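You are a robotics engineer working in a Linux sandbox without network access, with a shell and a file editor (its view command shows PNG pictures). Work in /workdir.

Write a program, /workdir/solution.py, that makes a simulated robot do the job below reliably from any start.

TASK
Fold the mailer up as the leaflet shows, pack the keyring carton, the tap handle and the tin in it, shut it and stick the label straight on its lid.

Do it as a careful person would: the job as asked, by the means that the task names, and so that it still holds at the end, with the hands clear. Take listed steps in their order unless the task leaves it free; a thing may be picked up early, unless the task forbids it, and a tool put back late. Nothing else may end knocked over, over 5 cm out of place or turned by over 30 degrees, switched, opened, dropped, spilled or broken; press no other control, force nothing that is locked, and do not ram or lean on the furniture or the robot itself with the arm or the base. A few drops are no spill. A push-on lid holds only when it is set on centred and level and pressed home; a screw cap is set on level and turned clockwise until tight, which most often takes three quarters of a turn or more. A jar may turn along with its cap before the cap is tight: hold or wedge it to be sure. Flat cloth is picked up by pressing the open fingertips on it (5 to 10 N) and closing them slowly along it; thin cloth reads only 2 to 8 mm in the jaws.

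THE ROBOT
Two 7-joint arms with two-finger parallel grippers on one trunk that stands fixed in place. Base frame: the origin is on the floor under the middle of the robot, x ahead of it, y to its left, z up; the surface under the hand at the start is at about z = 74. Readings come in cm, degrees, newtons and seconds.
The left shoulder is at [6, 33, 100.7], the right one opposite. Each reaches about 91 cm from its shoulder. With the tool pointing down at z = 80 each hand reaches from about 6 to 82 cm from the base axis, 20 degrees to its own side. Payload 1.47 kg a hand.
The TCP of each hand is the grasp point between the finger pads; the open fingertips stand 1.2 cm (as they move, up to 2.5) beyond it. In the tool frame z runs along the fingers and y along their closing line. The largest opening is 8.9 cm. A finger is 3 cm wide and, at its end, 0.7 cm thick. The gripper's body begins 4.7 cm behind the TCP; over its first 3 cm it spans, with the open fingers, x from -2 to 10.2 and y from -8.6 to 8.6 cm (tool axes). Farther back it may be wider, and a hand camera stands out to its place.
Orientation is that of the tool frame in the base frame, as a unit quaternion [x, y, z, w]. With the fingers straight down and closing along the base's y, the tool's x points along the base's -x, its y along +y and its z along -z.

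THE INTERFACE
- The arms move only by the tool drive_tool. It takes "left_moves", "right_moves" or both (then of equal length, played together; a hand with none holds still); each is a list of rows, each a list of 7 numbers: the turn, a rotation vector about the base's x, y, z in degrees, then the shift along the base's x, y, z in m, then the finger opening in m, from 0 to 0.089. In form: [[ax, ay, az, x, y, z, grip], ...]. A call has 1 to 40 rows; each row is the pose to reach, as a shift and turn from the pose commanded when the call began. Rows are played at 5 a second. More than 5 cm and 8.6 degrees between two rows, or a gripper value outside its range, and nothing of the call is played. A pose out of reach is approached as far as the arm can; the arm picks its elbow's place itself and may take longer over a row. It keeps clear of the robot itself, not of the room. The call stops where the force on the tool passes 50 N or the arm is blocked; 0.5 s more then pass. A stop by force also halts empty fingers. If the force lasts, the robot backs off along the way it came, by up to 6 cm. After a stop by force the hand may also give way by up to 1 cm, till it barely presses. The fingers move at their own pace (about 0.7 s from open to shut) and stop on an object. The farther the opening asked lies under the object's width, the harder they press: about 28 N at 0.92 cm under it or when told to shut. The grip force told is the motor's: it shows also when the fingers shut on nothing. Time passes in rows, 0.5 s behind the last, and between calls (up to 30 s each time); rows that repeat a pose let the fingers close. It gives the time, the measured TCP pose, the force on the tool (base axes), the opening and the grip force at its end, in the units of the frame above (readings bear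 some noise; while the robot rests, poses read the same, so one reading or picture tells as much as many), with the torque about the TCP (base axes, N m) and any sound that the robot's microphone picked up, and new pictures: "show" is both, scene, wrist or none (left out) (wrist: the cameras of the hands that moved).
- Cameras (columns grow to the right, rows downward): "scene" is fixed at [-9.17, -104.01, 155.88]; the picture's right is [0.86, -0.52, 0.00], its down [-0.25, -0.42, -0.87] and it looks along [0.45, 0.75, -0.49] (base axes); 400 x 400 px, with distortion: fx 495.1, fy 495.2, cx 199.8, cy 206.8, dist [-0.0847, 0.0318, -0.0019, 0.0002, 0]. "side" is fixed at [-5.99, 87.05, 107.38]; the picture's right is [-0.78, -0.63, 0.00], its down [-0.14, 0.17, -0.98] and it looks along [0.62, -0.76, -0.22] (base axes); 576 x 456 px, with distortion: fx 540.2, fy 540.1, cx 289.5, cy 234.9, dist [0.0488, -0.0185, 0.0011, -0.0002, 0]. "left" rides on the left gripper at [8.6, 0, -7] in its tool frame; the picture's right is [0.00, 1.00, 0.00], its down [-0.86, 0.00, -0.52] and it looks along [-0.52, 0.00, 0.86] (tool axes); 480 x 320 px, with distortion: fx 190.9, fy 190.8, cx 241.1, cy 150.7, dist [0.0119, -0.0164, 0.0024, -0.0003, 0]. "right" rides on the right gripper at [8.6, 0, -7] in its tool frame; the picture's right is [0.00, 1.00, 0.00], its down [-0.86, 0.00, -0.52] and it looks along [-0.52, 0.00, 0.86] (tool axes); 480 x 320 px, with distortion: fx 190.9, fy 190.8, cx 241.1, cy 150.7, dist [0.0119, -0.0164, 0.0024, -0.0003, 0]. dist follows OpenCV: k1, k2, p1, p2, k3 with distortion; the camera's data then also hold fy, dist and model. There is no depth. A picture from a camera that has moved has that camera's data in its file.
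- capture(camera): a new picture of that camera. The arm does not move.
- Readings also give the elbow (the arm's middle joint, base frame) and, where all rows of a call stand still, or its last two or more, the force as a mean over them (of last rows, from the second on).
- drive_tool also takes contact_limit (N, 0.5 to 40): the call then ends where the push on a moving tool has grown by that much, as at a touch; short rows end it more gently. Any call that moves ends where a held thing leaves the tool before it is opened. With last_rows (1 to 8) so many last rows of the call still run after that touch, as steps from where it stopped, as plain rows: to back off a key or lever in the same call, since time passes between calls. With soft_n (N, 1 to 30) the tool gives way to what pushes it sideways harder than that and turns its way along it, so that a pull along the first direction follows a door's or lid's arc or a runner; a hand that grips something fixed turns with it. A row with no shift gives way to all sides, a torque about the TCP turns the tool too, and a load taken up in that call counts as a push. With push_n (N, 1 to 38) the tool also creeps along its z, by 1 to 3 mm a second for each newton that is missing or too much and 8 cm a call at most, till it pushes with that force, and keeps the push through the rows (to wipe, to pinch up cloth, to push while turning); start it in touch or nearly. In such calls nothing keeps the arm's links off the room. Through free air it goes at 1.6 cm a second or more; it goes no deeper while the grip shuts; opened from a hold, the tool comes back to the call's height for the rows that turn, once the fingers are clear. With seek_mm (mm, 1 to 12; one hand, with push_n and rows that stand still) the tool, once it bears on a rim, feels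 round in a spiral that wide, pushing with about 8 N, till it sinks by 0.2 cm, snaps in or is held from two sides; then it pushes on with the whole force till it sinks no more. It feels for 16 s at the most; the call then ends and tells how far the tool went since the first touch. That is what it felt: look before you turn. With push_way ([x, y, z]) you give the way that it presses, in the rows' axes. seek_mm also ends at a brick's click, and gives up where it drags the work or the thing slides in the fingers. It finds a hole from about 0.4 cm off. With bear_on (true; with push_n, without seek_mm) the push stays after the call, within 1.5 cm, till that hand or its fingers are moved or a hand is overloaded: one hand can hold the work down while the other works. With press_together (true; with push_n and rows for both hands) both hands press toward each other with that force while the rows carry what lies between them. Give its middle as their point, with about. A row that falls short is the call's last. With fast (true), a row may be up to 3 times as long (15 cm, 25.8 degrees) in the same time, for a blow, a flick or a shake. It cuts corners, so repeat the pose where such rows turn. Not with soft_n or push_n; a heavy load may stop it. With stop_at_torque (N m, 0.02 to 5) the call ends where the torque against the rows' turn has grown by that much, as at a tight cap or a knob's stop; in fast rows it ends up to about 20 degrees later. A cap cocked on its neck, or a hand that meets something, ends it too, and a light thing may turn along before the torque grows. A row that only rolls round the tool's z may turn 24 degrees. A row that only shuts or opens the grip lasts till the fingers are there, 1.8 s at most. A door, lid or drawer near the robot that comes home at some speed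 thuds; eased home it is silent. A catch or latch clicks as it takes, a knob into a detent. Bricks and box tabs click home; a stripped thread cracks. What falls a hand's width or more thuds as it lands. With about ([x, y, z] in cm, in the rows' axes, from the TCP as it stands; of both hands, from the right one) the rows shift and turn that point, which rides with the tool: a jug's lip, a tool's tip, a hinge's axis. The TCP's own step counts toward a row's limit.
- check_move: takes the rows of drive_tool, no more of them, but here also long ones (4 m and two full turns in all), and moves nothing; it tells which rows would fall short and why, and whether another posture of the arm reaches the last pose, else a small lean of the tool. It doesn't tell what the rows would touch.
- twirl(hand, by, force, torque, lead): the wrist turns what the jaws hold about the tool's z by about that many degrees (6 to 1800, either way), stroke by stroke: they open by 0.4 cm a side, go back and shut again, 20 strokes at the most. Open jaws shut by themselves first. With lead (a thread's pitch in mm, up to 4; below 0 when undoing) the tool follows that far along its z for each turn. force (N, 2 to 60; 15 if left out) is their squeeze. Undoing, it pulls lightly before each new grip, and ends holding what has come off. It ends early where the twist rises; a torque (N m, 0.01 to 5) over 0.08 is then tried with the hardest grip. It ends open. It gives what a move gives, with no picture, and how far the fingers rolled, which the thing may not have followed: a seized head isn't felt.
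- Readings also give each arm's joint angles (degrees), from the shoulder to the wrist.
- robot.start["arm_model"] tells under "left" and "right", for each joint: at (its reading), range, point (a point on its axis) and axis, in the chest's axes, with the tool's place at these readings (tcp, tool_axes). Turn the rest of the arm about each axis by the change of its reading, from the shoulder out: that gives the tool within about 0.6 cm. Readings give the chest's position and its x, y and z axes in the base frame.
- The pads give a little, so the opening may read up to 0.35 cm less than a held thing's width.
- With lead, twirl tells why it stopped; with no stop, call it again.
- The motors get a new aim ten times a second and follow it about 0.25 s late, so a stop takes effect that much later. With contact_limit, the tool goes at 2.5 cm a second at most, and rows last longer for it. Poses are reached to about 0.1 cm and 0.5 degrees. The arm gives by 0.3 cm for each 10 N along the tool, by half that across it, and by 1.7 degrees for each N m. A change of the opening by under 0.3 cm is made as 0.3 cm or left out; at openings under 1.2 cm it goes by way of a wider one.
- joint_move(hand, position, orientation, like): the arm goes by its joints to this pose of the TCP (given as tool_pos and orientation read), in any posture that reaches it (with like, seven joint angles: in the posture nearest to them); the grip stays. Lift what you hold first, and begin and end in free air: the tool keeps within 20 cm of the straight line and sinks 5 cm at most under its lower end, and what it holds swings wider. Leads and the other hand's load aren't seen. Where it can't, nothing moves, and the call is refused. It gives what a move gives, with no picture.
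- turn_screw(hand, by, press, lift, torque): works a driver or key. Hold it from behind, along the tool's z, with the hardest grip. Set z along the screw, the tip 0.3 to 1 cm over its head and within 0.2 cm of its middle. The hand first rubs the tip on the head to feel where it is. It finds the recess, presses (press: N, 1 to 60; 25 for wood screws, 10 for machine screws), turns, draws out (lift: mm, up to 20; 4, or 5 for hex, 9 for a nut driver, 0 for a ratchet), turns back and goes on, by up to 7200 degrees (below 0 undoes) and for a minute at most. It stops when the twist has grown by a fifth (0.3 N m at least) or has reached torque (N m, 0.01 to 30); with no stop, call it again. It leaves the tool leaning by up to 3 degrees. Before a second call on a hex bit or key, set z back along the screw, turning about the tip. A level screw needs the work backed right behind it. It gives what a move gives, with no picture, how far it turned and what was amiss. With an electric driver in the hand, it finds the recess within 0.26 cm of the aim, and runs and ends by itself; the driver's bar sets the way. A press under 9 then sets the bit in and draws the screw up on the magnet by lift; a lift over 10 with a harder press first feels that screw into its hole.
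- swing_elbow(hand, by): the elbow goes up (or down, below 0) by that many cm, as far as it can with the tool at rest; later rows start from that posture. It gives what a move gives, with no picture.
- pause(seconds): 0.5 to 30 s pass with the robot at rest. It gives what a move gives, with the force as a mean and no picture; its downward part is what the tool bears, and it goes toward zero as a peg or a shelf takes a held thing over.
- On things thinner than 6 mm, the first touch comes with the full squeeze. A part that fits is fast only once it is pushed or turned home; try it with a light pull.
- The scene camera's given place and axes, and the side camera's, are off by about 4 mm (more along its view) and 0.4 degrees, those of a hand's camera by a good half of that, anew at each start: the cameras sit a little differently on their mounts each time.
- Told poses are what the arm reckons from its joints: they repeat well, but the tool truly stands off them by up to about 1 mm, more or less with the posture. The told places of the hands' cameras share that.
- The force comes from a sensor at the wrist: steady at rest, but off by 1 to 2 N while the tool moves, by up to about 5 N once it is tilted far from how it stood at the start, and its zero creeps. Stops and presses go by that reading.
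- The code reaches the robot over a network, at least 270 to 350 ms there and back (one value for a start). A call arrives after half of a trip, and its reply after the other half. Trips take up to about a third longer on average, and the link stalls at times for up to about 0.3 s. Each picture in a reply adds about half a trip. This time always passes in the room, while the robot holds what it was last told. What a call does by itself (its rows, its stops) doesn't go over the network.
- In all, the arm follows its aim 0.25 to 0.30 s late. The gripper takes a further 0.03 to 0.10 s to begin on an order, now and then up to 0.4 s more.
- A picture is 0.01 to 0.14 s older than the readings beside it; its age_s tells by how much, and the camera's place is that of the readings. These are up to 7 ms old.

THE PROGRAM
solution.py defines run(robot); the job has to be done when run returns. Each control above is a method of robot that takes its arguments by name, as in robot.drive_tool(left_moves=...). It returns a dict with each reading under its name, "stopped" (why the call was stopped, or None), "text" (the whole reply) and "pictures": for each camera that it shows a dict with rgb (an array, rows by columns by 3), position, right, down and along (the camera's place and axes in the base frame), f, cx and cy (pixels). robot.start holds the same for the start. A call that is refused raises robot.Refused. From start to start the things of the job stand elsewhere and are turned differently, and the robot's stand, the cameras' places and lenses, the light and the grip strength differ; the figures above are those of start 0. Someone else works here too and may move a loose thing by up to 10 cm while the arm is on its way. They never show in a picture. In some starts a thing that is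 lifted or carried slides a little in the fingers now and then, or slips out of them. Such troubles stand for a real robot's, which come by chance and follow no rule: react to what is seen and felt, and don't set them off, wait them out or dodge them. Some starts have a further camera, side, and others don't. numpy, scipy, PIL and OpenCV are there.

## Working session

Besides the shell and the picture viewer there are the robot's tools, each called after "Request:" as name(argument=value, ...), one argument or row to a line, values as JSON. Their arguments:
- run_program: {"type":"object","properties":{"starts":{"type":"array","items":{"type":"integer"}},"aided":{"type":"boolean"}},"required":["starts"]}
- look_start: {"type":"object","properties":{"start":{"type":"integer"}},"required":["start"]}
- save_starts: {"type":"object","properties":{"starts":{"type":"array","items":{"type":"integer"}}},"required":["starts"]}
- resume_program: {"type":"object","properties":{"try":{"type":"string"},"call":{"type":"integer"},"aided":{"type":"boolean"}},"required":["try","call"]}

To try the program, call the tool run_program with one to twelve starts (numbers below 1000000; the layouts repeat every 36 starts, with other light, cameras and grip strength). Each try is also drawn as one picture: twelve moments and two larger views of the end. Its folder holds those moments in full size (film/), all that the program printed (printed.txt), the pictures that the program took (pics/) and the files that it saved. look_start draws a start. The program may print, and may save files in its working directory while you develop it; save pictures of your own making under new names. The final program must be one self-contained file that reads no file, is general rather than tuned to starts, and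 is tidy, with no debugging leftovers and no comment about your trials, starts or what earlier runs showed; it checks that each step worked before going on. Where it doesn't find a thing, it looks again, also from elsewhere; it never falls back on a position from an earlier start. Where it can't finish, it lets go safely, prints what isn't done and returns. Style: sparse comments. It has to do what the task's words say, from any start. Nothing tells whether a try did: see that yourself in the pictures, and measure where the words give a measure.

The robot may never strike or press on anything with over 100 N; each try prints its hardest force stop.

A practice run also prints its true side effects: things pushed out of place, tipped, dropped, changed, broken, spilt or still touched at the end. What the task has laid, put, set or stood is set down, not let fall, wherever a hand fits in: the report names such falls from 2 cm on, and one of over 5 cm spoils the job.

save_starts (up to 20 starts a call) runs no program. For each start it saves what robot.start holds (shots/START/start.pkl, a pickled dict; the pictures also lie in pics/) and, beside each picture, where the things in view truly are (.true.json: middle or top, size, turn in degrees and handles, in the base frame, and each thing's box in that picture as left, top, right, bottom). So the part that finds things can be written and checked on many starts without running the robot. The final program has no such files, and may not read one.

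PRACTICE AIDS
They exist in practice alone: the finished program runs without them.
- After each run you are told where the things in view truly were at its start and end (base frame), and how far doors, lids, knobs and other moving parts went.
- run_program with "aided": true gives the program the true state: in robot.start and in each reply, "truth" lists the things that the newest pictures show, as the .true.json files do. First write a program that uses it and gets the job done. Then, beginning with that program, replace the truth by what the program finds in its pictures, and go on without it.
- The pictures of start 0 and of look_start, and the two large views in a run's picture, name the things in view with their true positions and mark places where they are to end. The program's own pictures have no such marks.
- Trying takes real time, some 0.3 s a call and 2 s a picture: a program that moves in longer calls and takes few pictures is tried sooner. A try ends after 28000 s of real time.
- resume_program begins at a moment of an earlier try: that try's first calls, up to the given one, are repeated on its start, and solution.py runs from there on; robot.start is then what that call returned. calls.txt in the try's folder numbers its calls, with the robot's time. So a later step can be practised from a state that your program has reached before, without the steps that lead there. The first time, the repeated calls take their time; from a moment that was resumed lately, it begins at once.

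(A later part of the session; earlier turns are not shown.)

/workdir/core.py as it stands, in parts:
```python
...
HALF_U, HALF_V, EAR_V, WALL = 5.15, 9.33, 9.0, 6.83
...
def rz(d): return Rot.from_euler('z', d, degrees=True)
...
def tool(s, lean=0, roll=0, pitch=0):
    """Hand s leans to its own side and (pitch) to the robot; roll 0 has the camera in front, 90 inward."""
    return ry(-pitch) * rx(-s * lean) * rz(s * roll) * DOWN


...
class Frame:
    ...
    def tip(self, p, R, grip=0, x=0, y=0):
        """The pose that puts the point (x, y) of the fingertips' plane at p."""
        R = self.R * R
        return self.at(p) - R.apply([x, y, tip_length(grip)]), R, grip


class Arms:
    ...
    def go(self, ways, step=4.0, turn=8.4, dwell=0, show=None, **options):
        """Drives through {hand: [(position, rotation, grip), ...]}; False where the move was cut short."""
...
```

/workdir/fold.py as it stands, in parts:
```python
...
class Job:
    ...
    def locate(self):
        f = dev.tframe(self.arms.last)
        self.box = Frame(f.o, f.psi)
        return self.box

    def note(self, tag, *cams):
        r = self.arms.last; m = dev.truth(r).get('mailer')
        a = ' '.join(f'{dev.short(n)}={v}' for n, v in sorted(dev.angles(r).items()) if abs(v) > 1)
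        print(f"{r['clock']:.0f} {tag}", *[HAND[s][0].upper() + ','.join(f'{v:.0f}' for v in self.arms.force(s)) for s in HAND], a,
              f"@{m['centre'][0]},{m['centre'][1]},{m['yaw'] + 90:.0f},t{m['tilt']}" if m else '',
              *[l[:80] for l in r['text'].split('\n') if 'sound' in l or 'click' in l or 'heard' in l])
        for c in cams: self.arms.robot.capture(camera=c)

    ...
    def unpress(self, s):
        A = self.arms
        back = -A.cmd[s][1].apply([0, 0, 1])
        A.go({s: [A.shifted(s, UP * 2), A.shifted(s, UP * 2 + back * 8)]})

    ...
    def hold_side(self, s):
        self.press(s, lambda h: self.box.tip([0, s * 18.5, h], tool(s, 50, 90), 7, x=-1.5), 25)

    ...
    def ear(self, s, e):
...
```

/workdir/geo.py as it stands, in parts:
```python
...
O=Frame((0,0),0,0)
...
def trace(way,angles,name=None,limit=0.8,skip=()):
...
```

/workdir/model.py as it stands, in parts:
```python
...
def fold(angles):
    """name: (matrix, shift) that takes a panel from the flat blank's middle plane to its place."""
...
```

```bash
cd /workdir && cat fold.py && cat dev.py && cat geo.py && cat solution.py
```

```text
from core import *
import dev


class Job:
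    def __init__(self, robot):
        self.arms = Arms(robot)
        self.locate()

    def locate(self):
        f = dev.tframe(self.arms.last)
        self.box = Frame(f.o, f.psi)
        return self.box

    def note(self, tag, *cams):
        r = self.arms.last; m = dev.truth(r).get('mailer')
        a = ' '.join(f'{dev.short(n)}={v}' for n, v in sorted(dev.angles(r).items()) if abs(v) > 1)
        print(f"{r['clock']:.0f} {tag}", *[HAND[s][0].upper() + ','.join(f'{v:.0f}' for v in self.arms.force(s)) for s in HAND], a,
              f"@{m['centre'][0]},{m['centre'][1]},{m['yaw'] + 90:.0f},t{m['tilt']}" if m else '',
              *[l[:80] for l in r['text'].split('\n') if 'sound' in l or 'click' in l or 'heard' in l])
        for c in cams: self.arms.robot.capture(camera=c)

    def rest(self, s):
        return self.box.tip([-8, s * 22, 24], tool(s, 20, 45), 3)

    def press(self, s, at, force):
        A = self.arms
        A.go({s: [at(8), at(1), at(1), at(-0.4)]}, dwell=1)
        f = A.force(s)[2]
        A.go({s: [A.shifted(s, -UP * np.clip((force - f) * 0.67 / max(f, 8), -0.5, 1.0))]}, dwell=1)
        self.note('held')

    def unpress(self, s):
        A = self.arms
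        back = -A.cmd[s][1].apply([0, 0, 1])
        A.go({s: [A.shifted(s, UP * 2), A.shifted(s, UP * 2 + back * 8)]})

    def hold_base(self, s):
        self.press(s, lambda h: self.box.tip([0, -s * 0.5, h], tool(s, 45, 90), 4, x=-1.5), 25)

    def hold_side(self, s):
        self.press(s, lambda h: self.box.tip([0, s * 18.5, h], tool(s, 50, 90), 7, x=-1.5), 25)

    def pry(self, s, spot, way, along, R, grip, push, lift=0.9):
        """One finger raises the card's edge by friction, then the other, still low, takes it over.

        Returns pose(shift, lean) for the low finger, the shift counted from the edge as it lay.
        """
        A, B = self.arms, self.box
        spot, way, along = (np.array([*p, 0.0]) for p in (spot, way, along))
        span = grip + 0.4
        x, y = np.copysign(1.5, R.apply([1, 0, 0]) @ way), np.copysign(span / 2, -R.apply([0, 1, 0]) @ along)
        w, tilt = B.R.apply(way), np.degrees(np.arcsin(lift / span))
        def pose(shift, lean, yaw=-4):
            turn = Rot.from_rotvec(np.cross(along, way) * np.radians(yaw)) * Rot.from_rotvec(np.cross(along, UP) * np.radians(lean))
            return B.tip(spot + shift, turn * R, grip, x, y)
        lead = span * sin(4)
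        def ready(h): return pose(-way * (0.8 + lead) + UP * h, -1, 4)
        A.go({s: [ready(4), ready(0.5), ready(0.5), ready(-0.13)]}, dwell=2)
        sink = np.clip((4 - A.force(s)[2]) / 25, -0.15, 0.2)
        A.go({s: [A.shifted(s, -UP * sink)]}, dwell=7, push_n=push + 1, push_way=w.tolist())
        d = B.R.inv().apply(A.pose(s)[0] - pose(-way * lead, -1, 4)[0])
        spot = spot + d
        self.note(f'edge {d @ way:.2f} {d[2]:.2f}')
        A.go({s: [pose(-way * lead + UP * 0.28, -1, 4)]}, dwell=1); self.note('unloaded')
        spot = spot + way * np.clip((push + A.force(s) @ w) / 17, -0.2, 0.35)
        A.go({s: [pose(-way * lead + UP * 0.28, -1, 4)] * 2 + [pose(-way * lead + UP * 0.38, tilt, 4)]}, turn=4); self.note('nudged')
        A.go({s: [pose(UP * 0.38, tilt, 0), pose(UP * 0.38, tilt, -4)]}); self.note('handed')
        return pose, tilt

    def wing_at(self, s, a, back=0):
        L, d = 15.2, ramp(a, 55, 80, 1.5, 2.5)
        r = L - d * cos(45) * (a > 90)
        p = [HALF_U + r * cos(a) + 0.14 * sin(a) + back, s * (10 - d * sin(45)), r * sin(a) - d * cos(45) * (a <= 90)]
        return self.box.tip(p, rz(s * ramp(a, 20, 70, 12, 0)) * tool(s, 45), 0, x=1.5)

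    def lift_back(self, s, push=5.5):
        A, B = self.arms, self.box
        L, slant = 15.28, 18.7
        pose, tilt = self.pry(s, (HALF_U + L, s * 9.9), (-cos(slant), -s * sin(slant)), (-sin(slant), s * cos(slant)), tool(s, 0, slant), 2.6, push)
        def arc(a, back=0):
            shift = [L * (cos(a) - 1) + back, 0, L * sin(a) - 0.5 - ramp(a, 55, 80, 0, 1)]
            return pose(np.array(shift), ramp(a, 10, 45, tilt, -45), ramp(a, 10, 60, -4, -slant))
        for b in (35, 70):
            A.go({s: [arc(a) for a in np.arange(b - 30, b + 1, 2.5)]}); self.note(f'BW {b}')
        A.go({s: [arc(a, 0.5) for a in range(60, 29, -10)] + [arc(25, 2)]}, dwell=1)
        A.sync(s); self.note('BW A', 'side')

    def back_wall(self, s):
        A, B = self.arms, self.box
        def at(a): return self.wing_at(s, a)
        A.go({s: [self.wing_at(s, 22, 2)] + [at(a) for a in range(25, 61, 5)]}); self.note('BW 60')
        A.go({s: [at(a) for a in range(65, 91, 5)]}); self.note('BW 90', 'side')
        A.go({s: [at(a) for a in range(95, 136, 5)]}); self.note('BW 135')
        def low(a, r=6.0): return B.tip([HALF_U + r * cos(a) + 0.14 * sin(a), s * 5, 0.14 + r * sin(a) - 0.14 * cos(a) + 0.3], tool(s, 30), 0, x=1.5)
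        A.go({s: [low(133, 10), low(135, 7), low(140), low(145), low(150), low(155), low(160)]}, dwell=3); self.note('BW 150', 'side')
        A.go({s: [low(135, 7), low(133, 10)] + [at(a) for a in range(130, 69, -10)]})
        A.go({s: [A.shifted(s, B.R.apply([1, s * 12, 4]))]}); self.note('BW free')

    def front_at(self, s, a, back=0):
        d = 1.2
        r = WALL - d * (a > 90)
        p = [-HALF_U - r * cos(a) - 0.14 * sin(a) - back, s * 3, 0.14 + r * sin(a) - 0.14 * cos(a) - d * (a <= 90)]
        return self.box.tip(p, tool(s, 0, 0, ramp(a, 90, 130, 0, 10)), 0, x=-1.5)

    def lift_front(self, s, push=9):
        A, B = self.arms, self.box
        pose, tilt = self.pry(s, (-HALF_U - WALL, s * 2), (1, 0), (0, -s), tool(s), 3.6, push, 0.8)
        def arc(a, back=0): return pose(np.array([WALL * (1 - cos(a)) + ramp(a, 20, 45, 0.05, -0.2) - back, 0, WALL * sin(a) - 0.4]), tilt)
        for b in (35, 65):
            A.go({s: [arc(a) for a in range(b - 25, b + 1, 5)]}); self.note(f'FW {b}')
        A.go({s: [arc(a, 0.5) for a in (50, 35)] + [arc(25, 1.5)]}, dwell=1); A.sync(s); self.note('FW A')

    def front_wall(self, s):
        A, B = self.arms, self.box
        def at(a): return self.front_at(s, a)
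        A.go({s: [B.tip([-15, s * 3, 12], tool(s)), self.front_at(s, 20, 1.5)] + [at(a) for a in range(20, 91, 5)]}); self.note('FW 90')
        A.go({s: [at(a) for a in range(95, 161, 5)]}, dwell=3); self.note('FW 150')
        A.go({s: [at(a) for a in range(140, 69, -10)] + [B.tip([-11, s * 3, 12], tool(s))]}); self.note('FW free', 'side')

    def ear(self, s, e):
        A, B = self.arms, self.box
        def at(u, v, h, R): return B.tip([e * (HALF_U + u), s * (EAR_V + v), h], R, 0)
        if e < 0:
            Q = tool(s, 25, 0, 5)
            first = [at(4, 3.6, 10, Q)] + [at(u, v, 1.8, Q) for u, v in ((4, 3.6), (1, 3.6), (-1, 3.3), (-2.6, 2.4), (-3.2, 0.6))]
        else:
            R, Q = tool(s, 60, 90), tool(s, 30, 10, 22)
            first = [at(3.5, 10, 8, R), at(3.5, 3.2, 2.2, R), at(0.5, 3.2, 2.2, R), at(-1.8, 3.1, 2.2, R), at(-3.2, 2.7, 2.2, tool(s, 57, 80, 12)),
                     at(-3.6, 1.8, 2.2, tool(s, 46, 45, 26)), at(-3.5, 0.4, 2.0, Q)]
        A.go({s: first[:2]})
        A.go({s: first[2:]}, step=1.2); self.note('ear 130')
        A.go({s: [at(u, v, 1.9, Q) for u, v in ((-3.5, -1.2), (-3.6, -2.6), (-3.4, -3.6), (-2.9, -3.9))]}, step=1, dwell=1); self.note('ear 160', 'side')
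        A.go({s: [at(-4.2, -3.2, 2.5, Q), at(-4.6, -2.2, 5, Q), at(-5, -1, 9, Q), at(-5, 3, 13, Q)]}, step=2); self.note('ear free', 'scene')

    def grip_front(self, s):
        A, B = self.arms, self.box
        R = tool(s, 48, 90)
        def at(d, g, down=0): return B.tip([-HALF_U, s * (3.6 + d * sin(48)), 4.7 + d * cos(48) - down], R, g)
        A.go({s: [at(14, 4), at(0, 4), at(0, 0)]}, dwell=2)
        A.go({s: [at(0, 0, 0.5)]}, dwell=1); self.note(f'grip {A.opening(s)}')

    def side(self, s):
        A, B = self.arms, self.box
        u, R = -1.5, tool(s, 8)
        def chain(a, c, r): return OUTER * ray(a) + TOP * ray(a + c / 2) + r * ray(a + c) + 0.14 * ray(a + c - 90) + [0, 0.14]
        def at(p, g, finger=1, R=R): return B.tip([u, s * (HALF_V + p[0]), p[1]], R, g, y=s * finger * g / 2)
        full = OUTER + TOP + INNER
        path = [chain(a, 2 * a, INNER) for a in (0.4, 1, 2, 3.5, 5, 7, 9, 11)] + [chain(14, 26, INNER), chain(18, 28, INNER)]
        self.pry(s, B, (-2.8, s * (HALF_V + full)), (0, -s), R, 3, 0, s * 1.5, [(full - p[0], p[1]) for p in path])
        u = -2.8
        ways = [at(chain(a, c, INNER) - [0, d], 3) for a, c, d in ((24, 30, 0.4), (32, 30, 0.8), (40, 30, 1.3), (50, 30, 1.8), (60, 30, 2))]
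        u = -1.0
        ways += [at(chain(a, c, 4.6), 3) for a, c in ((70, 32), (80, 35), (90, 40))]
        A.go({s: ways}, step=1.5); self.note('outer 90', 'side')
        A.go({s: [at(chain(90, c, 4.6), 3) for c in (50, 60, 70, 80, 92)] + [at(chain(90, 92, 4.4), g) for g in (2, 1, 0, 0)]}, step=1.5)
        self.note('roll 92', 'side')
        p = chain(90, 75, 4.4); g = 5.3; V = tool(s, 3)
        A.go({s: [at(p, 0, -1, V)] + [at(p, x, -1, V) for x in (1.5, 3, 4.3, g, g)]}, step=1.5); self.note('straddle', 'side')
        V = tool(s)
        A.go({s: [at([-4.6, 6], 5.1, -1, V), at([-4.5, 4.5], 4.7, -1, V), at([-4.0, 2.8], 4.15, -1, V)]}, step=0.8); self.note('down', 'side')
        A.go({s: [at([0.14, 2.8], g, 1, V) for g in (3.5, 3, 2.5, 2, 1.5)] + [B.tip([u, s * (HALF_V - 0.35), 2.8], V, 0)]}, dwell=3)
        self.note(f'pinched {A.opening(s)}', 'side')
        A.go({s: [A.shifted(s, 0, 2.5), A.shifted(s, 0, 2.5), A.shifted(s, UP * 8, 2.5)]}); self.note('side free', 'side')

    def clear(self, s, grip=None):
        A = self.arms
        back = -A.cmd[s][1].apply([0, 0, 1])
        A.go({s: ([A.shifted(s, 0, grip)] * 2 if grip else []) + [A.shifted(s, UP * 2, grip), A.shifted(s, UP * 2 + back * 10, grip)]})
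import numpy as np, json, pickle
from scipy.spatial.transform import Rotation as Rot, Slerp
DOWN=Rot.from_quat([0,1,0,0])
def rz(d): return Rot.from_euler('z',d,degrees=True)
def ry(d): return Rot.from_euler('y',d,degrees=True)
def rx(d): return Rot.from_euler('x',d,degrees=True)
def axes(z,y):
    z=np.array(z,float); z/=np.linalg.norm(z); y=np.array(y,float); y-=z*(y@z); y/=np.linalg.norm(y)
    return Rot.from_matrix(np.c_[np.cross(y,z),y,z])
class Bot:
    def __init__(s,robot):
        s.r=robot; s.last=robot.start; s.cmd={}; s.grip={}
        for h in ('left','right'):
            s.sync(h); s.grip[h]=min(8.9,s.last[h+'_opening'])
    def sync(s,h):
        s.cmd[h]=(np.array(s.last[h+'_tool_pos'],float),Rot.from_quat(s.last[h+'_orientation']))
    def pos(s,h): return np.array(s.last[h+'_tool_pos'],float)
    def force(s,h): return np.array(s.last[h+'_ft_force'],float)
    def go(s,left=None,right=None,step=3.0,turn=8.0,show=None,hold=0,**kw):
        """left/right: lists of (p,R,grip) waypoints of equal length"""
        ways={h:w for h,w in (('left',left),('right',right)) if w is not None}
        ways={h:([w] if isinstance(w,tuple) else w) for h,w in ways.items()}
        cur={h:(s.cmd[h][0],s.cmd[h][1],s.grip[h]) for h in ways}
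        rows={h:[] for h in ways}
        for k in range(len(next(iter(ways.values())))):
            nxt={}; n=1
            for h in ways:
                p,R,g=ways[h][k]; p0,R0,g0=cur[h]
                p=p0 if p is None else np.array(p,float); R=R0 if R is None else R; g=g0 if g is None else g
                nxt[h]=(p,R,g)
                n=max(n,int(np.ceil(np.linalg.norm(p-p0)/step-1e-6)),int(np.ceil(np.degrees((R*R0.inv()).magnitude())/turn-1e-6)))
            for h in ways:
                p,R,g=nxt[h]; p0,R0,g0=cur[h]; rv=(R*R0.inv()).as_rotvec()
                for i in range(1,n+1):
                    t=i/n; rows[h].append((p0+(p-p0)*t,Rot.from_rotvec(rv*t)*R0,g0+(g-g0)*t))
            cur=nxt
        for h in ways: rows[h]+=[rows[h][-1]]*hold
        N=len(next(iter(rows.values())))
        for a in range(0,N,40):
            args={}
            for h in ways:
                p0,R0=s.cmd[h]
                args[h+'_moves']=[[*map(float,np.degrees((R*R0.inv()).as_rotvec())),*map(float,(p-p0)/100),float(np.clip(g/100,0,0.089))] for p,R,g in rows[h][a:a+40]]
            if show and a+40>=N: args['show']=show
            s.last=s.r.drive_tool(**args,**kw)
            for h in ways:
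                p,R,g=rows[h][a:a+40][-1]; s.cmd[h]=(p,R); s.grip[h]=g
            if s.last['stopped']:
                if 'as much as was asked' not in s.last['stopped']: print('STOPPED',s.last['stopped'])
                for h in ('left','right'): s.sync(h)
                return s.last
        for h in ways:
            e=np.linalg.norm(s.pos(h)-s.cmd[h][0]); ea=np.degrees((Rot.from_quat(s.last[h+'_orientation'])*s.cmd[h][1].inv()).magnitude())
            if 'push_n' in kw: s.sync(h)
            elif 'out of reach' in s.last['text']:
                print('  short',h,round(e,2),round(ea,1), s.last[h+'_joint angles'],notes(s.last)); s.sync(h)
        return s.last
    def snap(s,cam):
        r=s.r.capture(camera=cam); s.cap=r; return r
def truth(r): 
    t=r.get('truth',[])
    if isinstance(t,dict): t=t.get('things',t)
    return {x['name']:x for x in t}
def angles(r):
    return {n.replace('mailer ',''):round(t['now']) for n,t in truth(r).items() if 'now' in t}
class Frame:
    def __init__(s,o,psi): s.o=np.array([o[0],o[1],74.0]); s.psi=psi; s.R=rz(psi)
    def p(s,u,v,w): return s.o+s.R.apply([u,v,w])
    def inv(s,p): return s.R.inv().apply(np.array(p)-s.o)
def tframe(r):
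    T=truth(r); m=T['mailer']; psi=np.radians(m['yaw']+90); o=np.array(m['centre'][:2])
    a=[np.arctan2(*((np.array(t['pivot'][:2])-o)[::-1]))+(np.pi/2 if 'right' in n else -np.pi/2) for n,t in T.items() if 'inner' in n or 'wall top' in n]
    d=[(x-psi+np.pi)%(2*np.pi)-np.pi for x in a]; d=[x for x in d if abs(x)<0.02]
    if d: psi+=np.mean(d)
    return Frame(o,np.degrees(psi))
def short(n): return ''.join(w[0] for w in n.split()).upper()
def rep(b,tag=''):
    r=b.last; T=truth(r); m=T.get('mailer')
    a=' '.join(f'{short(n)}={v}' for n,v in sorted(angles(r).items()) if v!=0)
    print(f"[{r['clock']:.0f}] {tag} L{np.round(b.force('left'),1).tolist()} R{np.round(b.force('right'),1).tolist()} | {a} |",(m['centre'],m['yaw'],m['tilt']) if m else '')

def notes(r):
    return [l[:250] for l in r['text'].split('\n') if not l.startswith(('left_','right_','clock','chest','left joints','right joints','truth'))]
def reach(g): return float(np.interp(g,[0,3,6,7.5,8.9],[2.45,2.47,2.08,1.72,1.2]))
def tipw(F,uvw,R,g=0,at=(0,0)):
    """pose whose fingertip point (tool x,y = at) is at uvw; R in frame F"""
    R=F.R*R
    return (F.p(*uvw)-R.apply([at[0],at[1],reach(g)]),R,g)
FING=np.array([[x,y*s,-z] for x in (-1.5,1.5) for s in (-1,1) for z in np.arange(0,4.01,0.1) for y in (0.4,)]+
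              [[x,s*min(0.4+z,1.2),-z] for x in (-0.8,0.8) for s in (-1,1) for z in np.arange(0,4.01,0.1)])
def touch(hinge,out,a,R,r,L):
    """tip-centre position (frame coords) so that shut fingers touch the outer face of a panel at angle a, tip at radius r"""
    hinge=np.array(hinge,float); out=np.array(out,float); c,s=np.cos(np.radians(a)),np.sin(np.radians(a))
    rad=out*c+np.array([0,0,s]); n=-out*s+np.array([0,0,c])
    P=R.apply(FING); k=P@rad+r<=L
    if not k.any(): k=P@rad<=(P@rad).min()+0.05
    return hinge+rad*r-n*(0.14+(P[k]@n).max())
def low(R): return -R.apply(FING)[:,2].min()
import os,time
def ticket(tag):
    k=0
    while True:
        try: os.makedirs(f'/tmp/tickets/{tag}_{k}'); return k
        except FileExistsError: k+=1
def brief(b,tag='',h=('left','right')):
    r=b.last; a=' '.join(f'{short(n)}={v}' for n,v in sorted(angles(r).items()) if v!=0); m=truth(r).get('mailer')
    print(f"{r['clock']:.0f} {tag}",*[x[0].upper()+','.join(f'{v:.0f}' for v in b.force(x)) for x in h],a,(f"@{m['centre'][0]},{m['centre'][1]},{m['yaw']+90:.0f},t{m['tilt']}" if m else ''))
from model import *
def box(x,y,t,res=0.35):
    g=[np.linspace(a,b,max(2,int((b-a)/res)+1)) for a,b in (x,y,t)]
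    P=np.stack(np.meshgrid(*g,indexing='ij'),-1); m=np.ones(P.shape[:3],bool); m[1:-1,1:-1,1:-1]=False
    return P[m]
_c={}
def hand(g):
    g=round(g,1)
    if g in _c: return _c[g]
    T=tip_length(g); parts={}
    def two(P): return np.r_[P,P*[1,-1,1]]
    parts['pad']=two(np.r_[box((-1.5,1.5),(g/2,g/2+0.4),(0,4),0.2),box((-1.5,1.5),(g/2,g/2+0.65),(0.4,4),0.2),box((-0.8,0.8),(g/2,g/2+1.2),(1.0,4.5),0.25)])
    L=[]; W=6+0.29*g
    for t in np.arange(4.5,10,0.3):
        w=np.interp(t,[4.5,6.6,8,10],[g/2+1.2,W,W,5.3]); L.append(box((-1.5 if t<5.5 else -2,1.5 if t<5.5 else 2),(max(g/2*(6.9-t)/2.4,0),w),(t,t+0.01)))
    parts['link']=two(np.concatenate(L))
    parts['body']=np.r_[box((-2,3.7),(-5.3,5.3),(T+4.7,T+7.5),0.5),box((-5.7,3.7),(-5.3,5.3),(T+7.5,T+14),0.5),box((-4.5,4.5),(-4.5,4.5),(T+14,T+26),0.7)]
    parts['cam']=np.r_[box((7.5,10.2),(-2.2,2.2),(T+6.5,T+10),0.4),box((3.7,7.5),(-0.8,0.8),(T+9,T+13),0.5)]
    _c[g]={k:np.c_[P[:,:2],T-P[:,2]] for k,P in parts.items()}; return _c[g]
def polydist(Q,poly):
    a=np.array(poly,float); b=np.roll(a,-1,0); d=b-a
    t=np.clip(((Q[:,None]-a)*d).sum(-1)/(d*d).sum(-1),0,1); D=np.linalg.norm(Q[:,None]-a-t[...,None]*d,axis=-1).min(1)
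    cross=((a[:,1]>Q[:,None,1])!=(b[:,1]>Q[:,None,1]))&(Q[:,None,0]<a[:,0]+d[:,0]*(Q[:,None,1]-a[:,1])/np.where(d[:,1]==0,1e-9,d[:,1]))
    return np.where(cross.sum(1)%2==1,0,D)
O=Frame((0,0),0,0)
def gaps(pose,angles,limit=1.0,only=None):
    p,R,g=pose; out={}; pl=fold(angles)
    for part,P in hand(g).items():
        W=R.apply(P)+p
        if W[:,2].min()<limit and not only: out[part,'table']=W[:,2].min()
        for name,(M,t) in pl.items():
            if only and name not in only: continue
            Q=(W-t)@M; k=np.abs(Q[:,2])<limit+0.14
            o=np.array(PANELS[name][3]); k&=(Q[:,:2]>o.min(0)-limit).all(1)&(Q[:,:2]<o.max(0)+limit).all(1)
            if k.any():
                d=np.hypot(polydist(Q[k,:2],o),np.maximum(np.abs(Q[k,2])-0.135,0))
                if d.min()<limit: out[part,name]=d.min()
    return out
def pushed(pose,angles,name,top=178,step=1):
    """raises the panel's angle till the hand is clear of it"""
    kids=[name]
    for n,v in PANELS.items():
        if v[0] in kids: kids.append(n)
    while angles.get(name,0)<top and gaps(pose,angles,0.04,kids): angles[name]=angles.get(name,0)+step
    return angles.get(name,0)
def dense(way,step=0.4,turn=3):
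    A=Arms.__new__(Arms); A.cmd={1:way[0]}
    return [way[0]]+A.rows({1:way[1:]},step,turn)[1]
def nm(n): return n if isinstance(n,str) else f'{n[0]}{n[1]:+d}'
def trace(way,angles,name=None,limit=0.8,skip=()):
    angles=dict(angles)
    for k in range(len(way)-1):
        worst={}
        for pose in dense(way[k:k+2]):
            if name: pushed(pose,angles,name)
            for key,d in gaps(pose,angles,limit).items(): worst[key]=min(worst.get(key,9),d)
        print(k+1,angles.get(name,''),' '.join(f'{a}/{nm(b)}:{d:.1f}' for (a,b),d in worst.items() if (a,b) not in skip and not (a=='pad' and b==name)))
import sys; sys.path.insert(0,'/workdir')
from fold import *
def fw(J):
    for c in ('side','scene','right'):
        t=dev.truth(J.arms.robot.capture(camera=c)).get('mailer front wall')
        if t: return t['now']
def run(robot):
    J=Job(robot); A=J.arms; B=J.box; s=-1
    def at(a,b=0): return J.front_at(s,a,b)
    print('rest',fw(J))
    A.go({s:[at(70,1)]})
    for peak,t in ((160,0),(160,8),(160,30),(160,30),(168,0)):
        J.locate()
        A.go({s:[at(a) for a in range(75,peak+1,5)]+[at(peak)]},dwell=2); a=dev.angles(A.last).get('front wall'); f=A.force(s)
        if t: robot.pause(seconds=t)
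        A.go({s:[at(a) for a in range(150,69,-10)]+[at(70,1)]},dwell=1)
        print(peak,t,a,f,'rest',fw(J))
    B=J.locate()
    A.go({s:[B.tip([-9,-3,10],tool(s,0,0,10)),B.tip([-2,-3,10],tool(s,0,0,10)),B.tip([-2,-3,5.5],tool(s,0,0,0))]})
    for u in (-4.8,-5.8,-6.8,-7.8):
        A.go({s:[B.tip([u,-3,5],tool(s))]},dwell=2); a=fw(J); f=A.force(s)
        A.go({s:[B.tip([-2.5,-3,5],tool(s))]},dwell=1)
        print('back',a,f,'rest',fw(J))
```

View /workdir/start0/pics/000_side.png

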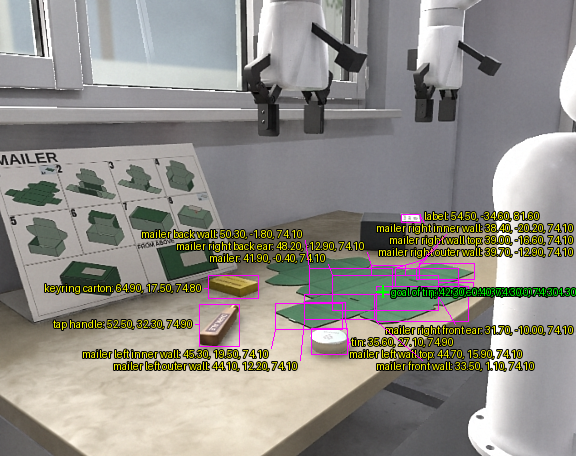

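```bash
cd /workdir && cat mont.py vis.py summ.py && cat runs/025_start0/printed.txt | head -80 && cat runs/025_start0/calls.txt | head -70 && ls runs/025_start0/pics
```

```text
import sys
from PIL import Image, ImageDraw
import os
def mont(files,n,scale,out,rot=False):
    ims=[Image.open(f).convert('RGB') for f in files]
    if rot: ims=[i.rotate(180) for i in ims]
    ims=[i.resize((int(i.width*scale),int(i.height*scale)),Image.LANCZOS) for i in ims]
    w=max(i.width for i in ims); h=max(i.height for i in ims)
    M=Image.new('RGB',(w*n,h*((len(ims)+n-1)//n)))
    for k,i in enumerate(ims):
        ImageDraw.Draw(i).text((3,3),os.path.basename(files[k]),fill=(255,255,0))
        M.paste(i,((k%n)*w,(k//n)*h))
    M.save(out)
if __name__=='__main__':
    a=sys.argv[1:]; rot='-r' in a; a=[x for x in a if x!='-r']
    mont(a[2:],int(a[0]),float(a[1]),'/tmp/m.png',rot)
import numpy as np, cv2, json
from PIL import Image
def load(f):
    c=json.load(open(f.replace('.png','.json')))
    c={k:(np.array(v) if isinstance(v,list) else v) for k,v in c.items()}
    c['rgb']=np.array(Image.open(f).convert('RGB')); return c
def project(c,P):
    d=np.asarray(P,float)-c['position']; z=d@c['along']
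    z=np.where(z>1e-3,z,np.nan)
    x=(d@c['right'])/z; y=(d@c['down'])/z
    k1,k2,p1,p2,k3=c.get('dist',np.zeros(5)); r2=x*x+y*y
    s=1+k1*r2+k2*r2**2+k3*r2**3
    xd=x*s+2*p1*x*y+p2*(r2+2*x*x); yd=y*s+p1*(r2+2*y*y)+2*p2*x*y
    xd=np.where(r2<3.2,xd,np.nan)
    return np.stack([c['f']*xd+c['cx'],c.get('fy',c['f'])*yd+c['cy']],-1)
def rect(c,o,psi,ur,vr,res,z):
    u=np.arange(ur[1],ur[0],-res); v=np.arange(vr[1],vr[0],-res)
    U,V=np.meshgrid(u,v,indexing='ij'); cs,sn=np.cos(np.radians(psi)),np.sin(np.radians(psi))
    P=np.stack([o[0]+U*cs-V*sn,o[1]+U*sn+V*cs,np.full_like(U,z)],-1)
    q=np.nan_to_num(project(c,P),nan=-10).astype(np.float32)
    return cv2.remap(c['rgb'],q[...,0],q[...,1],cv2.INTER_CUBIC)
import json,glob,sys
def things(s):
    out={}
    for f in sorted(glob.glob(f'shots/{s}/pics/*.true.json')):
        for t in json.load(open(f))['things']:
            out.setdefault(t['name'],t)
    return out
if __name__=='__main__':
    for n,t in things(sys.argv[1]).items():
        t=dict(t); t.pop('box',None); print(t)
7 held L-6,6,26 R0,0,0  @41.9,-0.4,-10,t0
12 edge 0.10 0.08 L-3,4,24 R-8,2,5  @42.0,-0.4,-10,t0
13 unloaded L-2,3,24 R-6,2,2  @42.2,-0.5,-10,t0
15 nudged L-1,2,22 R-5,2,-1 FW=6 @42.3,-0.6,-10,t0
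16 handed L-1,2,23 R-4,2,-2 FW=7 @42.3,-0.6,-10,t0
18 FW 35 L-1,1,22 R-5,1,-1 FW=34 @42.3,-0.6,-10,t0
20 FW 65 L-1,1,22 R-4,0,2 FW=65 @42.3,-0.6,-10,t0
22 FW A L-1,1,23 R0,0,0 FW=30 @42.3,-0.6,-10,t0
31 edge -0.09 0.09 L-2,2,22 R7,-2,1 FW=30 @42.3,-0.6,-10,t0
32 unloaded L-2,2,23 R6,-2,-0 FW=30 @42.3,-0.6,-10,t0
34 nudged L-2,2,23 R3,-4,0 BW=2 FW=30 RLW=8 @42.3,-0.6,-10,t0
35 handed L-2,2,23 R6,-4,0 BW=2 FW=30 RLW=4 @42.3,-0.6,-10,t0
39 BW 35 L-2,2,23 R4,-1,1 BW=28 FW=30 L=12 RLW=5 @42.3,-0.6,-10,t0
42 BW 70 L-2,2,23 R2,-0,0 BW=64 FW=30 L=10 RLW=6 @42.3,-0.6,-10,t0
45 BW A L-2,2,23 R0,0,0 BW=26 FW=30 @42.3,-0.6,-10,t0
52 held L-6,1,25 R0,0,0  @42.2,-0.6,-10,t0
56 BW 60 L-5,1,25 R1,-0,-0 L=6 RLW=2 @42.1,-0.5,-10,t0
58 BW 90 L-5,1,24 R2,1,-0 L=7 @42.1,-0.5,-10,t0
61 BW 135 L-5,1,24 R1,-0,1 L=7 @42.1,-0.5,-10,t0
64 BW 150 L-4,1,24 R4,-2,20 BW=144 LBE=-14 L=2 RBE=-14 @42.2,-0.5,-10,t0
69 BW free L-4,1,24 R0,-0,0 BW=77 LBE=-5 RBE=-5 @42.1,-0.5,-10,t0
77 FW 90 L-3,-0,23 R-3,0,2 BW=77 FW=86 LBE=-5 @42.5,-0.6,-9,t0
81 FW 150 L-2,-0,23 R-7,-4,22 BW=76 FW=146 LBE=-5 LFE=-17 RBE=-5 RFE=-17 @43.0,-0.6,-8,t0
84 FW free L-2,0,23 R0,0,0 BW=76 FW=77 LBE=-5 LFE=-5 RFE=-5 @43.0,-0.6,-8,t0
94 ear 130 L-0,1,19 R-1,-10,2 LBE=-5 LFE=-5 LOW=3 RBE=34 RLW=51 ROW=-5 @40.4,0.8,-18,t3
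97 ear 160 L3,4,9 R-3,-12,4 BW=98 LBE=-5 LFE=-5 LOW=4 RBE=17 RLW=54 @40.6,3.7,-19,t4
100 ear free L1,2,11 R0,-0,-0 BW=77 LBE=-5 LFE=-5 RBE=14 RLW=27 @39.8,3.9,-21,t0
106 ear 130 L2,3,9 R-0,-2,0 LBE=-5 LFE=-5 RBE=43 RLW=27 @40.5,3.9,-19,t0
109 ear 160 L2,3,9 R-1,-4,2 LBE=-5 LFE=-5 RBE=117 RFE=-5 RLW=53 @40.5,3.9,-19,t0
112 ear free L1,1,10 R0,-0,0 LBE=-5 LFE=-5 RBE=62 RLW=28 @41.0,3.6,-17,t0
123 held L-0,-0,-0 R0,-4,22 LFE=-5 RBE=62 RFE=-5 RLW=28 @40.9,3.6,-17,t0
130 ear 130 L1,1,-0 R-2,-2,21 LBE=100 LFE=-5 RBE=62 RFE=-5 @40.4,3.8,-15,t0
133 ear 160 L-1,0,0 R-2,-2,21 BW=66 FW=76 LBE=158 LFE=-5 RBE=62 RFE=-5 @40.5,3.8,-15,t0
136 ear free L0,-0,-0 R-1,-3,21 LBE=84 LFE=-5 RBE=62 RFE=-5 @40.5,3.8,-15,t0
CUT stopped in row 6 (left hand): the force on the tool passed its limit at 50 N (the readings are from after the stop); the commanded pose is now the measured one []
141 ear 130 L0,0,-1 R0,0,4 FW=78 LBE=84 LFE=-3 RBE=62 RFE=-5 @43.8,1.3,-29,t0
144 ear 160 L0,0,-0 R0,0,4 FW=77 LBE=84 LFE=-3 RBE=62 RFE=-5 @44.3,0.9,-31,t0
147 ear free L-0,0,-0 R0,-0,4 FW=77 LFE=-3 RBE=62 RFE=-5 RLW=28 ROW=-2 @45.0,0.2,-34,t0
1 3.0 s drive_tool
2 5.5 s drive_tool
3 6.7 s drive_tool
4 9.2 s drive_tool
5 11.6 s drive_tool
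6 12.8 s drive_tool
7 14.9 s drive_tool
8 16.1 s drive_tool
9 18.2 s drive_tool
10 20.2 s drive_tool
11 21.8 s drive_tool
12 25.7 s drive_tool
13 28.1 s drive_tool
14 30.6 s drive_tool
15 31.8 s drive_tool
16 34.0 s drive_tool
17 35.3 s drive_tool
18 38.7 s drive_tool
19 42.4 s drive_tool
20 45.2 s drive_tool
21 45.5 s capture
22 47.0 s drive_tool
23 48.1 s drive_tool
24 50.7 s drive_tool
25 52.0 s drive_tool
26 56.2 s drive_tool
27 58.2 s drive_tool
28 58.5 s capture
29 61.3 s drive_tool
30 64.4 s drive_tool
31 64.7 s capture
32 67.7 s drive_tool
33 69.3 s drive_tool
34 71.5 s drive_tool
35 77.0 s drive_tool
36 81.2 s drive_tool
37 84.2 s drive_tool
38 84.5 s capture
39 86.9 s drive_tool
40 89.9 s drive_tool
41 94.5 s drive_tool
42 97.0 s drive_tool
43 97.3 s capture
44 100.1 s drive_tool
45 100.4 s capture
46 103.8 s drive_tool
47 106.5 s drive_tool
48 108.9 s drive_tool
49 109.2 s capture
50 112.0 s drive_tool
51 112.4 s capture
52 113.8 s drive_tool
53 114.9 s drive_tool
54 118.3 s drive_tool
55 121.9 s drive_tool
56 123.2 s drive_tool
57 125.3 s drive_tool
58 130.2 s drive_tool
59 132.7 s drive_tool
60 133.0 s capture
61 135.9 s drive_tool
62 136.3 s capture
63 138.6 s drive_tool
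64 141.4 s drive_tool
65 143.8 s drive_tool
66 144.2 s capture
67 147.0 s drive_tool
68 147.3 s capture
000_left.json
000_left.png
000_right.json
000_right.png
000_scene.json
000_scene.png
000_side.json
000_side.png
028_side.json
028_side.png
037_side.json
037_side.png
041_side.json
041_side.png
051_side.json
051_side.png
058_side.json
058_side.png
060_scene.json
060_scene.png
065_side.json
065_side.png
067_scene.json
067_scene.png
079_side.json
079_side.png
081_scene.json
081_scene.png
086_side.json
086_side.png
088_scene.json
088_scene.png
```

```bash
cd /workdir && python3 - <<'E'
from PIL import Image
fs=['051_side','058_side','065_side','079_side','086_side']
M=Image.new('RGB',(660*2,560*2))
for k,f in enumerate(fs[:4]):
    M.paste(Image.open(f'runs/025_start0/pics/{f}.png').crop((200,100,530,380)).resize((660,560),Image.LANCZOS),((k%2)*660,(k//2)*560))
M.save('/tmp/m.png')
E
python3 summ.py 0 | cut -c1-330
```

```text
{'name': 'mailer', 'centre': [41.9, -0.4, 74.1], 'size': [18.6, 10.3, 0.3], 'yaw': -100.0, 'tilt': 0, 'foot_top_z': [74.0, 74.3]}
{'name': 'keyring carton', 'centre': [64.9, 17.5, 74.8], 'size': [8.5, 5.0, 1.7], 'yaw': 1.0, 'tilt': 0, 'foot_top_z': [74.0, 75.7]}
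{'name': 'mailer inside', 'top': [42.3, -0.4, 74.3], 'size': [14.2, 7.6], 'yaw': -100.0}
{'name': 'tap handle', 'centre': [52.5, 32.3, 74.9], 'size': [12.9, 2.9, 1.8], 'yaw': 118.0, 'tilt': 0, 'foot_top_z': [74.0, 75.8]}
{'name': 'tin', 'centre': [35.6, 27.1, 74.9], 'size': [5.4, 5.4, 1.8], 'yaw': 21.0, 'tilt': 0, 'foot_top_z': [74.0, 75.8]}
{'name': 'label', 'centre': [54.5, -34.6, 81.6], 'size': [8.9, 4.4, 0.0], 'yaw': -61.0, 'tilt': 0, 'foot_top_z': [81.5, 81.6]}
{'name': 'mailer right outer wall', 'centre': [39.7, -12.9, 74.1], 'moves': 'turns', 'axis': [-0.99, 0.17, 0.0], 'pivot': [40.3, -9.6, 74.1], 'now': -0.0, 'shut_open': [90.0, 0.0]}
{'name': 'mailer left inner wall', 'centre': [45.3, 19.5, 74.1], 'handles': [[45.8, 22.0, 74.1]], 'moves': 'turns', 'axis': [0.99, -0.17, 0.0], 'pivot': [44.8, 16.2, 74.1], 'now': -0.0, 'shut_open': [90.0, 0.0]}
{'name': 'mailer right front ear', 'centre': [31.7, -10.0, 74.1], 'handles': [[31.7, -11.7, 74.1]], 'moves': 'turns', 'axis': [-0.99, 0.17, 0.0], 'pivot': [31.8, -7.7, 74.1], 'now': -0.0, 'shut_open': [90.0, 0.0]}
{'name': 'mailer right wall top', 'centre': [39.0, -16.6, 74.1], 'moves': 'turns', 'axis': [-0.99, 0.17, 0.0], 'pivot': [39.1, -16.3, 74.1], 'now': -0.0, 'shut_open': [90.0, 0.0]}
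{'name': 'mailer right inner wall', 'centre': [38.4, -20.2, 74.1], 'handles': [[38.0, -22.8, 74.1]], 'moves': 'turns', 'axis': [-0.99, 0.17, 0.0], 'pivot': [39.0, -16.9, 74.1], 'now': -0.0, 'shut_open': [90.0, 0.0]}
{'name': 'mailer left wall top', 'centre': [44.7, 15.9, 74.1], 'moves': 'turns', 'axis': [0.99, -0.17, 0.0], 'pivot': [44.6, 15.5, 74.1], 'now': -0.0, 'shut_open': [90.0, 0.0]}
{'name': 'mailer right back ear', 'centre': [48.2, -12.9, 74.1], 'handles': [[47.6, -14.5, 74.1]], 'moves': 'turns', 'axis': [-0.99, 0.17, 0.0], 'pivot': [48.8, -10.7, 74.1], 'now': 0.0, 'shut_open': [90.0, 0.0]}
{'name': 'mailer front wall', 'centre': [33.5, 1.1, 74.1], 'moves': 'turns', 'axis': [0.17, 0.99, 0.0], 'pivot': [36.8, 0.5, 74.1], 'now': 0.0, 'shut_open': [90.0, 0.0]}
{'name': 'mailer back wall', 'centre': [50.3, -1.8, 74.1], 'moves': 'turns', 'axis': [-0.17, -0.99, 0.0], 'pivot': [46.9, -1.3, 74.1], 'now': -0.0, 'shut_open': [90.0, 0.0]}
{'name': 'mailer left outer wall', 'centre': [44.1, 12.2, 74.1], 'moves': 'turns', 'axis': [0.99, -0.17, 0.0], 'pivot': [43.5, 8.8, 74.1], 'now': -0.0, 'shut_open': [90.0, 0.0]}
```

View /tmp/m.png

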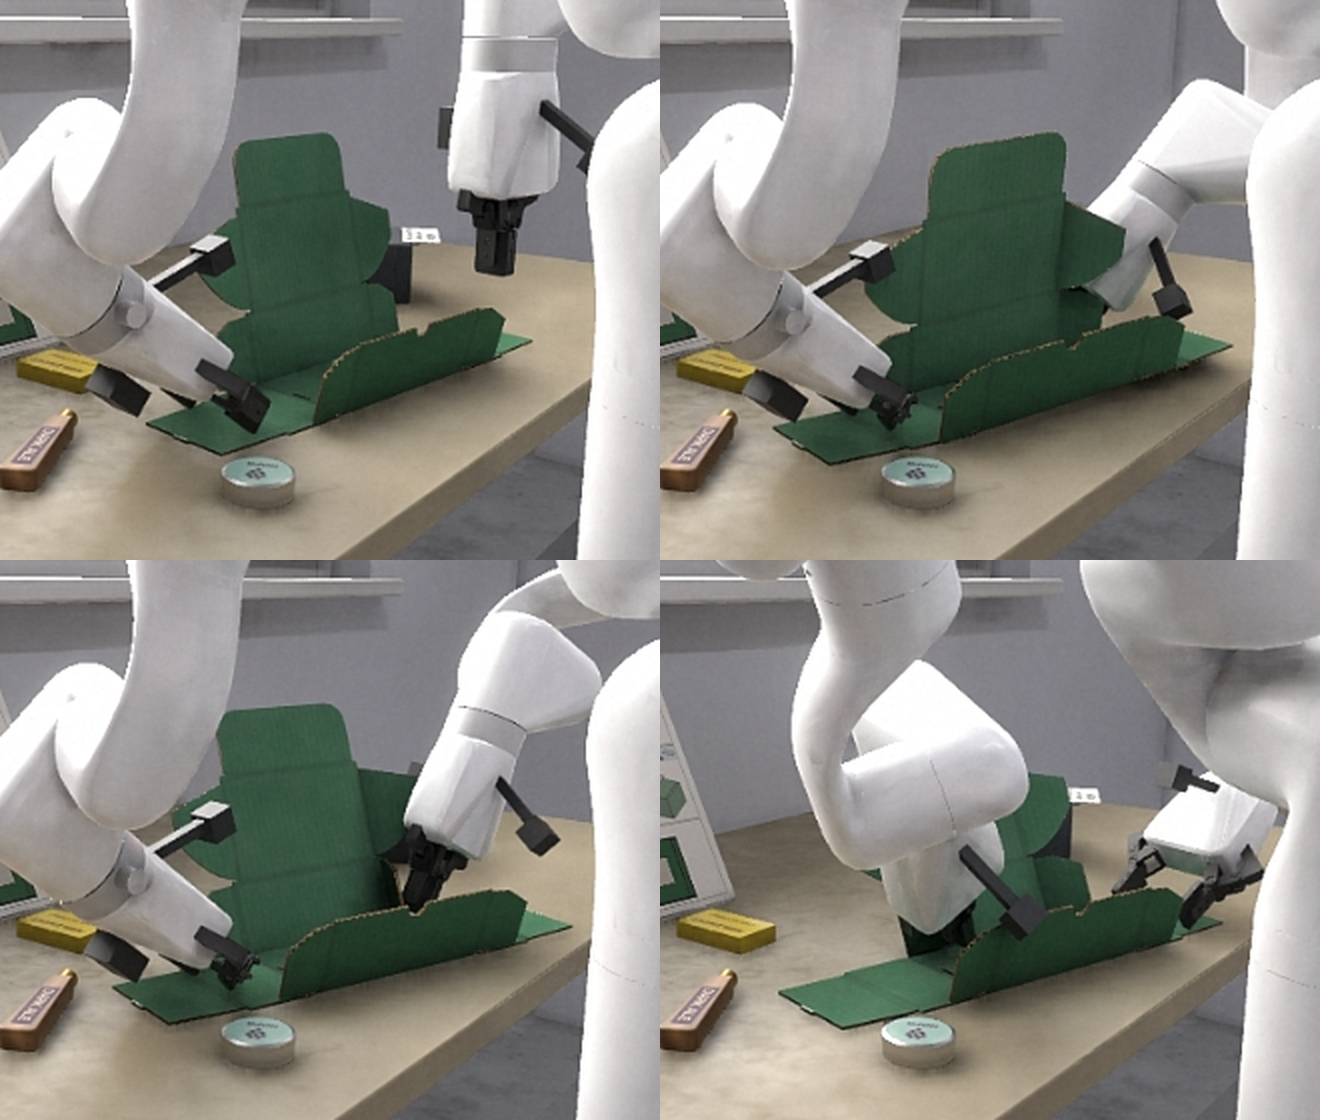

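```bash
cd /workdir
python3 - <<'E'
from geo import *
s=1
def at(u,v,al,lean,h=2.0,roll=90): return O.tip([HALF_U+u,s*(EAR_V+v),h],rz(s*al)*tool(s,lean,roll),0)
way=[at(4.5,10,-10,62,8),at(4.5,3.4,-10,62,2.1),at(0,3.3,-10,62,2.1),at(-1.8,3.1,5,62,2.1),at(-3,2.6,35,60,2.1),at(-3.7,1.2,55,56),at(-3.7,-1,65,54),at(-2.9,-2.8,72,53),at(-1.5,-3.4,75,53)]
for bw in (75,90,105):
    print('BW',bw); trace(way,{'back':bw,'front':30},('back ear',1),1.2,skip=[('pad','table'),('pad',('outer',1)),('pad','base')])
E
```

```text
BW 75
1  
2 31 
3 54 
4 68 
5 88 body/front ear+1:0.4
6 118 body/front ear+1:0.0 body/front:0.0
7 143 body/front:0.0 body/front ear+1:0.0
8 162 body/front:0.2 body/front ear+1:0.9 pad/back:1.2
BW 90
1  
2 18 
3 46 
4 63 
5 87 body/front ear+1:0.4
6 123 body/front ear+1:0.0 body/front:0.0
7 151 body/front:0.0 body/front ear+1:0.0
8 174 body/front:0.2 body/front ear+1:0.9 pad/back:0.4
BW 105
1  
2 8 
3 34 
4 58 cam/wing+1:1.1
5 87 cam/wing+1:0.7 body/front ear+1:0.4
6 133 body/front ear+1:0.0 cam/wing+1:0.4 body/front:0.0 cam/lid:0.6 cam/flap:1.0
7 163 body/front:0.0 body/front ear+1:0.0 cam/lid:0.0 cam/flap:0.1 cam/wing+1:0.0 pad/back:0.9
8 178 pad/back:0.0 body/front:0.2 body/front ear+1:0.9 cam/lid:0.0 cam/flap:0.0 cam/wing+1:0.0 body/wing+1:0.9
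```

```bash
cd /workdir && python3 - <<'E'
from geo import *
s=1
def at(u,v,al,lean,h=2.0,roll=90): return O.tip([HALF_U+u,s*(EAR_V+v),h],rz(s*al)*tool(s,lean,roll),0)
way=[at(4.5,10,-10,62,8),at(4.5,3.4,-10,62,2.1),at(0,3.3,-10,62,2.1),at(-1.8,3.1,5,62,2.1),at(-3,2.6,35,58,2.1),at(-3.7,1.2,52,51,2.4),at(-3.7,-1,62,49,2.6),at(-2.9,-2.8,72,49,2.6),at(-1.3,-3.4,78,51,2.6)]
for bw in (75,90,100):
    print('BW',bw); trace(way,{'back':bw,'front':30},('back ear',1),1.2,skip=[('pad','table'),('pad',('outer',1)),('pad','base')])
E
python3 - <<'E'
import re
s=open('/workdir/fold.py').read()
i=s.index('    def ear(self, s, e):'); j=s.index('    def grip_front')
new='''    def back_ear(self, s):
        A, B = self.arms, self.box
        def at(u, v, h, swing, lean): return B.tip([HALF_U + u, s * (EAR_V + v), h], rz(s * swing) * tool(s, lean, 90), 0)
        A.go({s: [at(4.5, 12, 9, -10, 58), at(4.5, 7, 3.5, -10, 62), at(4.5, 3.4, 2.1, -10, 62)]})
        A.go({s: [at(0, 3.3, 2.1, -10, 62), at(-1.8, 3.1, 2.1, 5, 62)]}, step=1.2); self.note('ear 45')
        A.go({s: [at(-3, 2.6, 2.1, 35, 58), at(-3.7, 1.2, 2.4, 52, 51)]}, step=1.2); self.note('ear 90')
        A.go({s: [at(-3.7, -1, 2.6, 62, 49), at(-2.9, -2.8, 2.6, 72, 49), at(-1.0, -3.4, 2.6, 78, 51)]}, step=1.2, dwell=2); self.note('ear 170', 'side')
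        A.robot.pause(seconds=3)
        A.go({s: [at(-4, -3.4, 3.5, 75, 49), at(-6, -2.5, 6, 70, 49), at(-8, -1, 11, 60, 45), at(-8, 6, 14, 30, 45)]}, step=2); self.note('ear free', 'scene')

    def front_ear(self, s):
        A, B = self.arms, self.box
        Q = tool(s, 25, 0, 5)
        def at(u, v, h): return B.tip([-HALF_U - u, s * (EAR_V + v), h], Q, 0)
        A.go({s: [at(5.5, 3.6, 11), at(5.5, 3.6, 2.4)]})
        A.go({s: [at(u, v, 2.4) for u, v in ((1, 3.6), (-1, 3.3), (-2.6, 2.4), (-3.2, 0.6))]}, step=1.2); self.note('ear 100')
        A.go({s: [at(u, v, 2.4) for u, v in ((-3.5, -1.2), (-3.6, -2.6), (-3.2, -3.4), (-2.4, -3.5))]}, step=1, dwell=2); self.note('ear 160', 'side')
        A.robot.pause(seconds=3)
        A.go({s: [at(-3.8, -3.2, 3), at(-4.2, -2.8, 6), at(-4.2, -1.5, 9), at(-5, 3, 13)]}, step=2); self.note('ear free', 'scene')

'''
open('/workdir/fold.py','w').write(s[:i]+new+s[j:])
E
cat > solution.py <<'E'
import sys; sys.path.insert(0,'/workdir')
from fold import *
def run(robot):
    J=Job(robot); A=J.arms
    J.back_ear(-1); B=J.locate()
    J.unpress(1); J.hold_side(-1); J.locate()
    J.back_ear(1)
E
```

```text
BW 75
1  
2 31 
3 54 
4 68 
5 89 
6 118 body/front ear+1:1.0 body/front:1.1
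7 142 body/front:1.2
8 164 pad/back:1.1
BW 90
1  
2 18 
3 46 
4 64 
5 89 
6 124 body/front ear+1:1.0 body/front:1.1
7 152 body/front:1.2
8 178 pad/back:0.2
BW 100
1  
2 11 
3 38 
4 61 cam/wing+1:1.2
5 88 cam/wing+1:0.9
6 132 cam/wing+1:0.6 body/front ear+1:1.0 cam/lid:0.6 body/front:1.1 cam/flap:0.9
7 161 body/front:1.2 cam/lid:0.0 cam/flap:0.1 cam/wing+1:0.0 pad/back:1.1
8 178 pad/back:0.0 cam/lid:0.0 cam/flap:0.0 cam/wing+1:0.0
```

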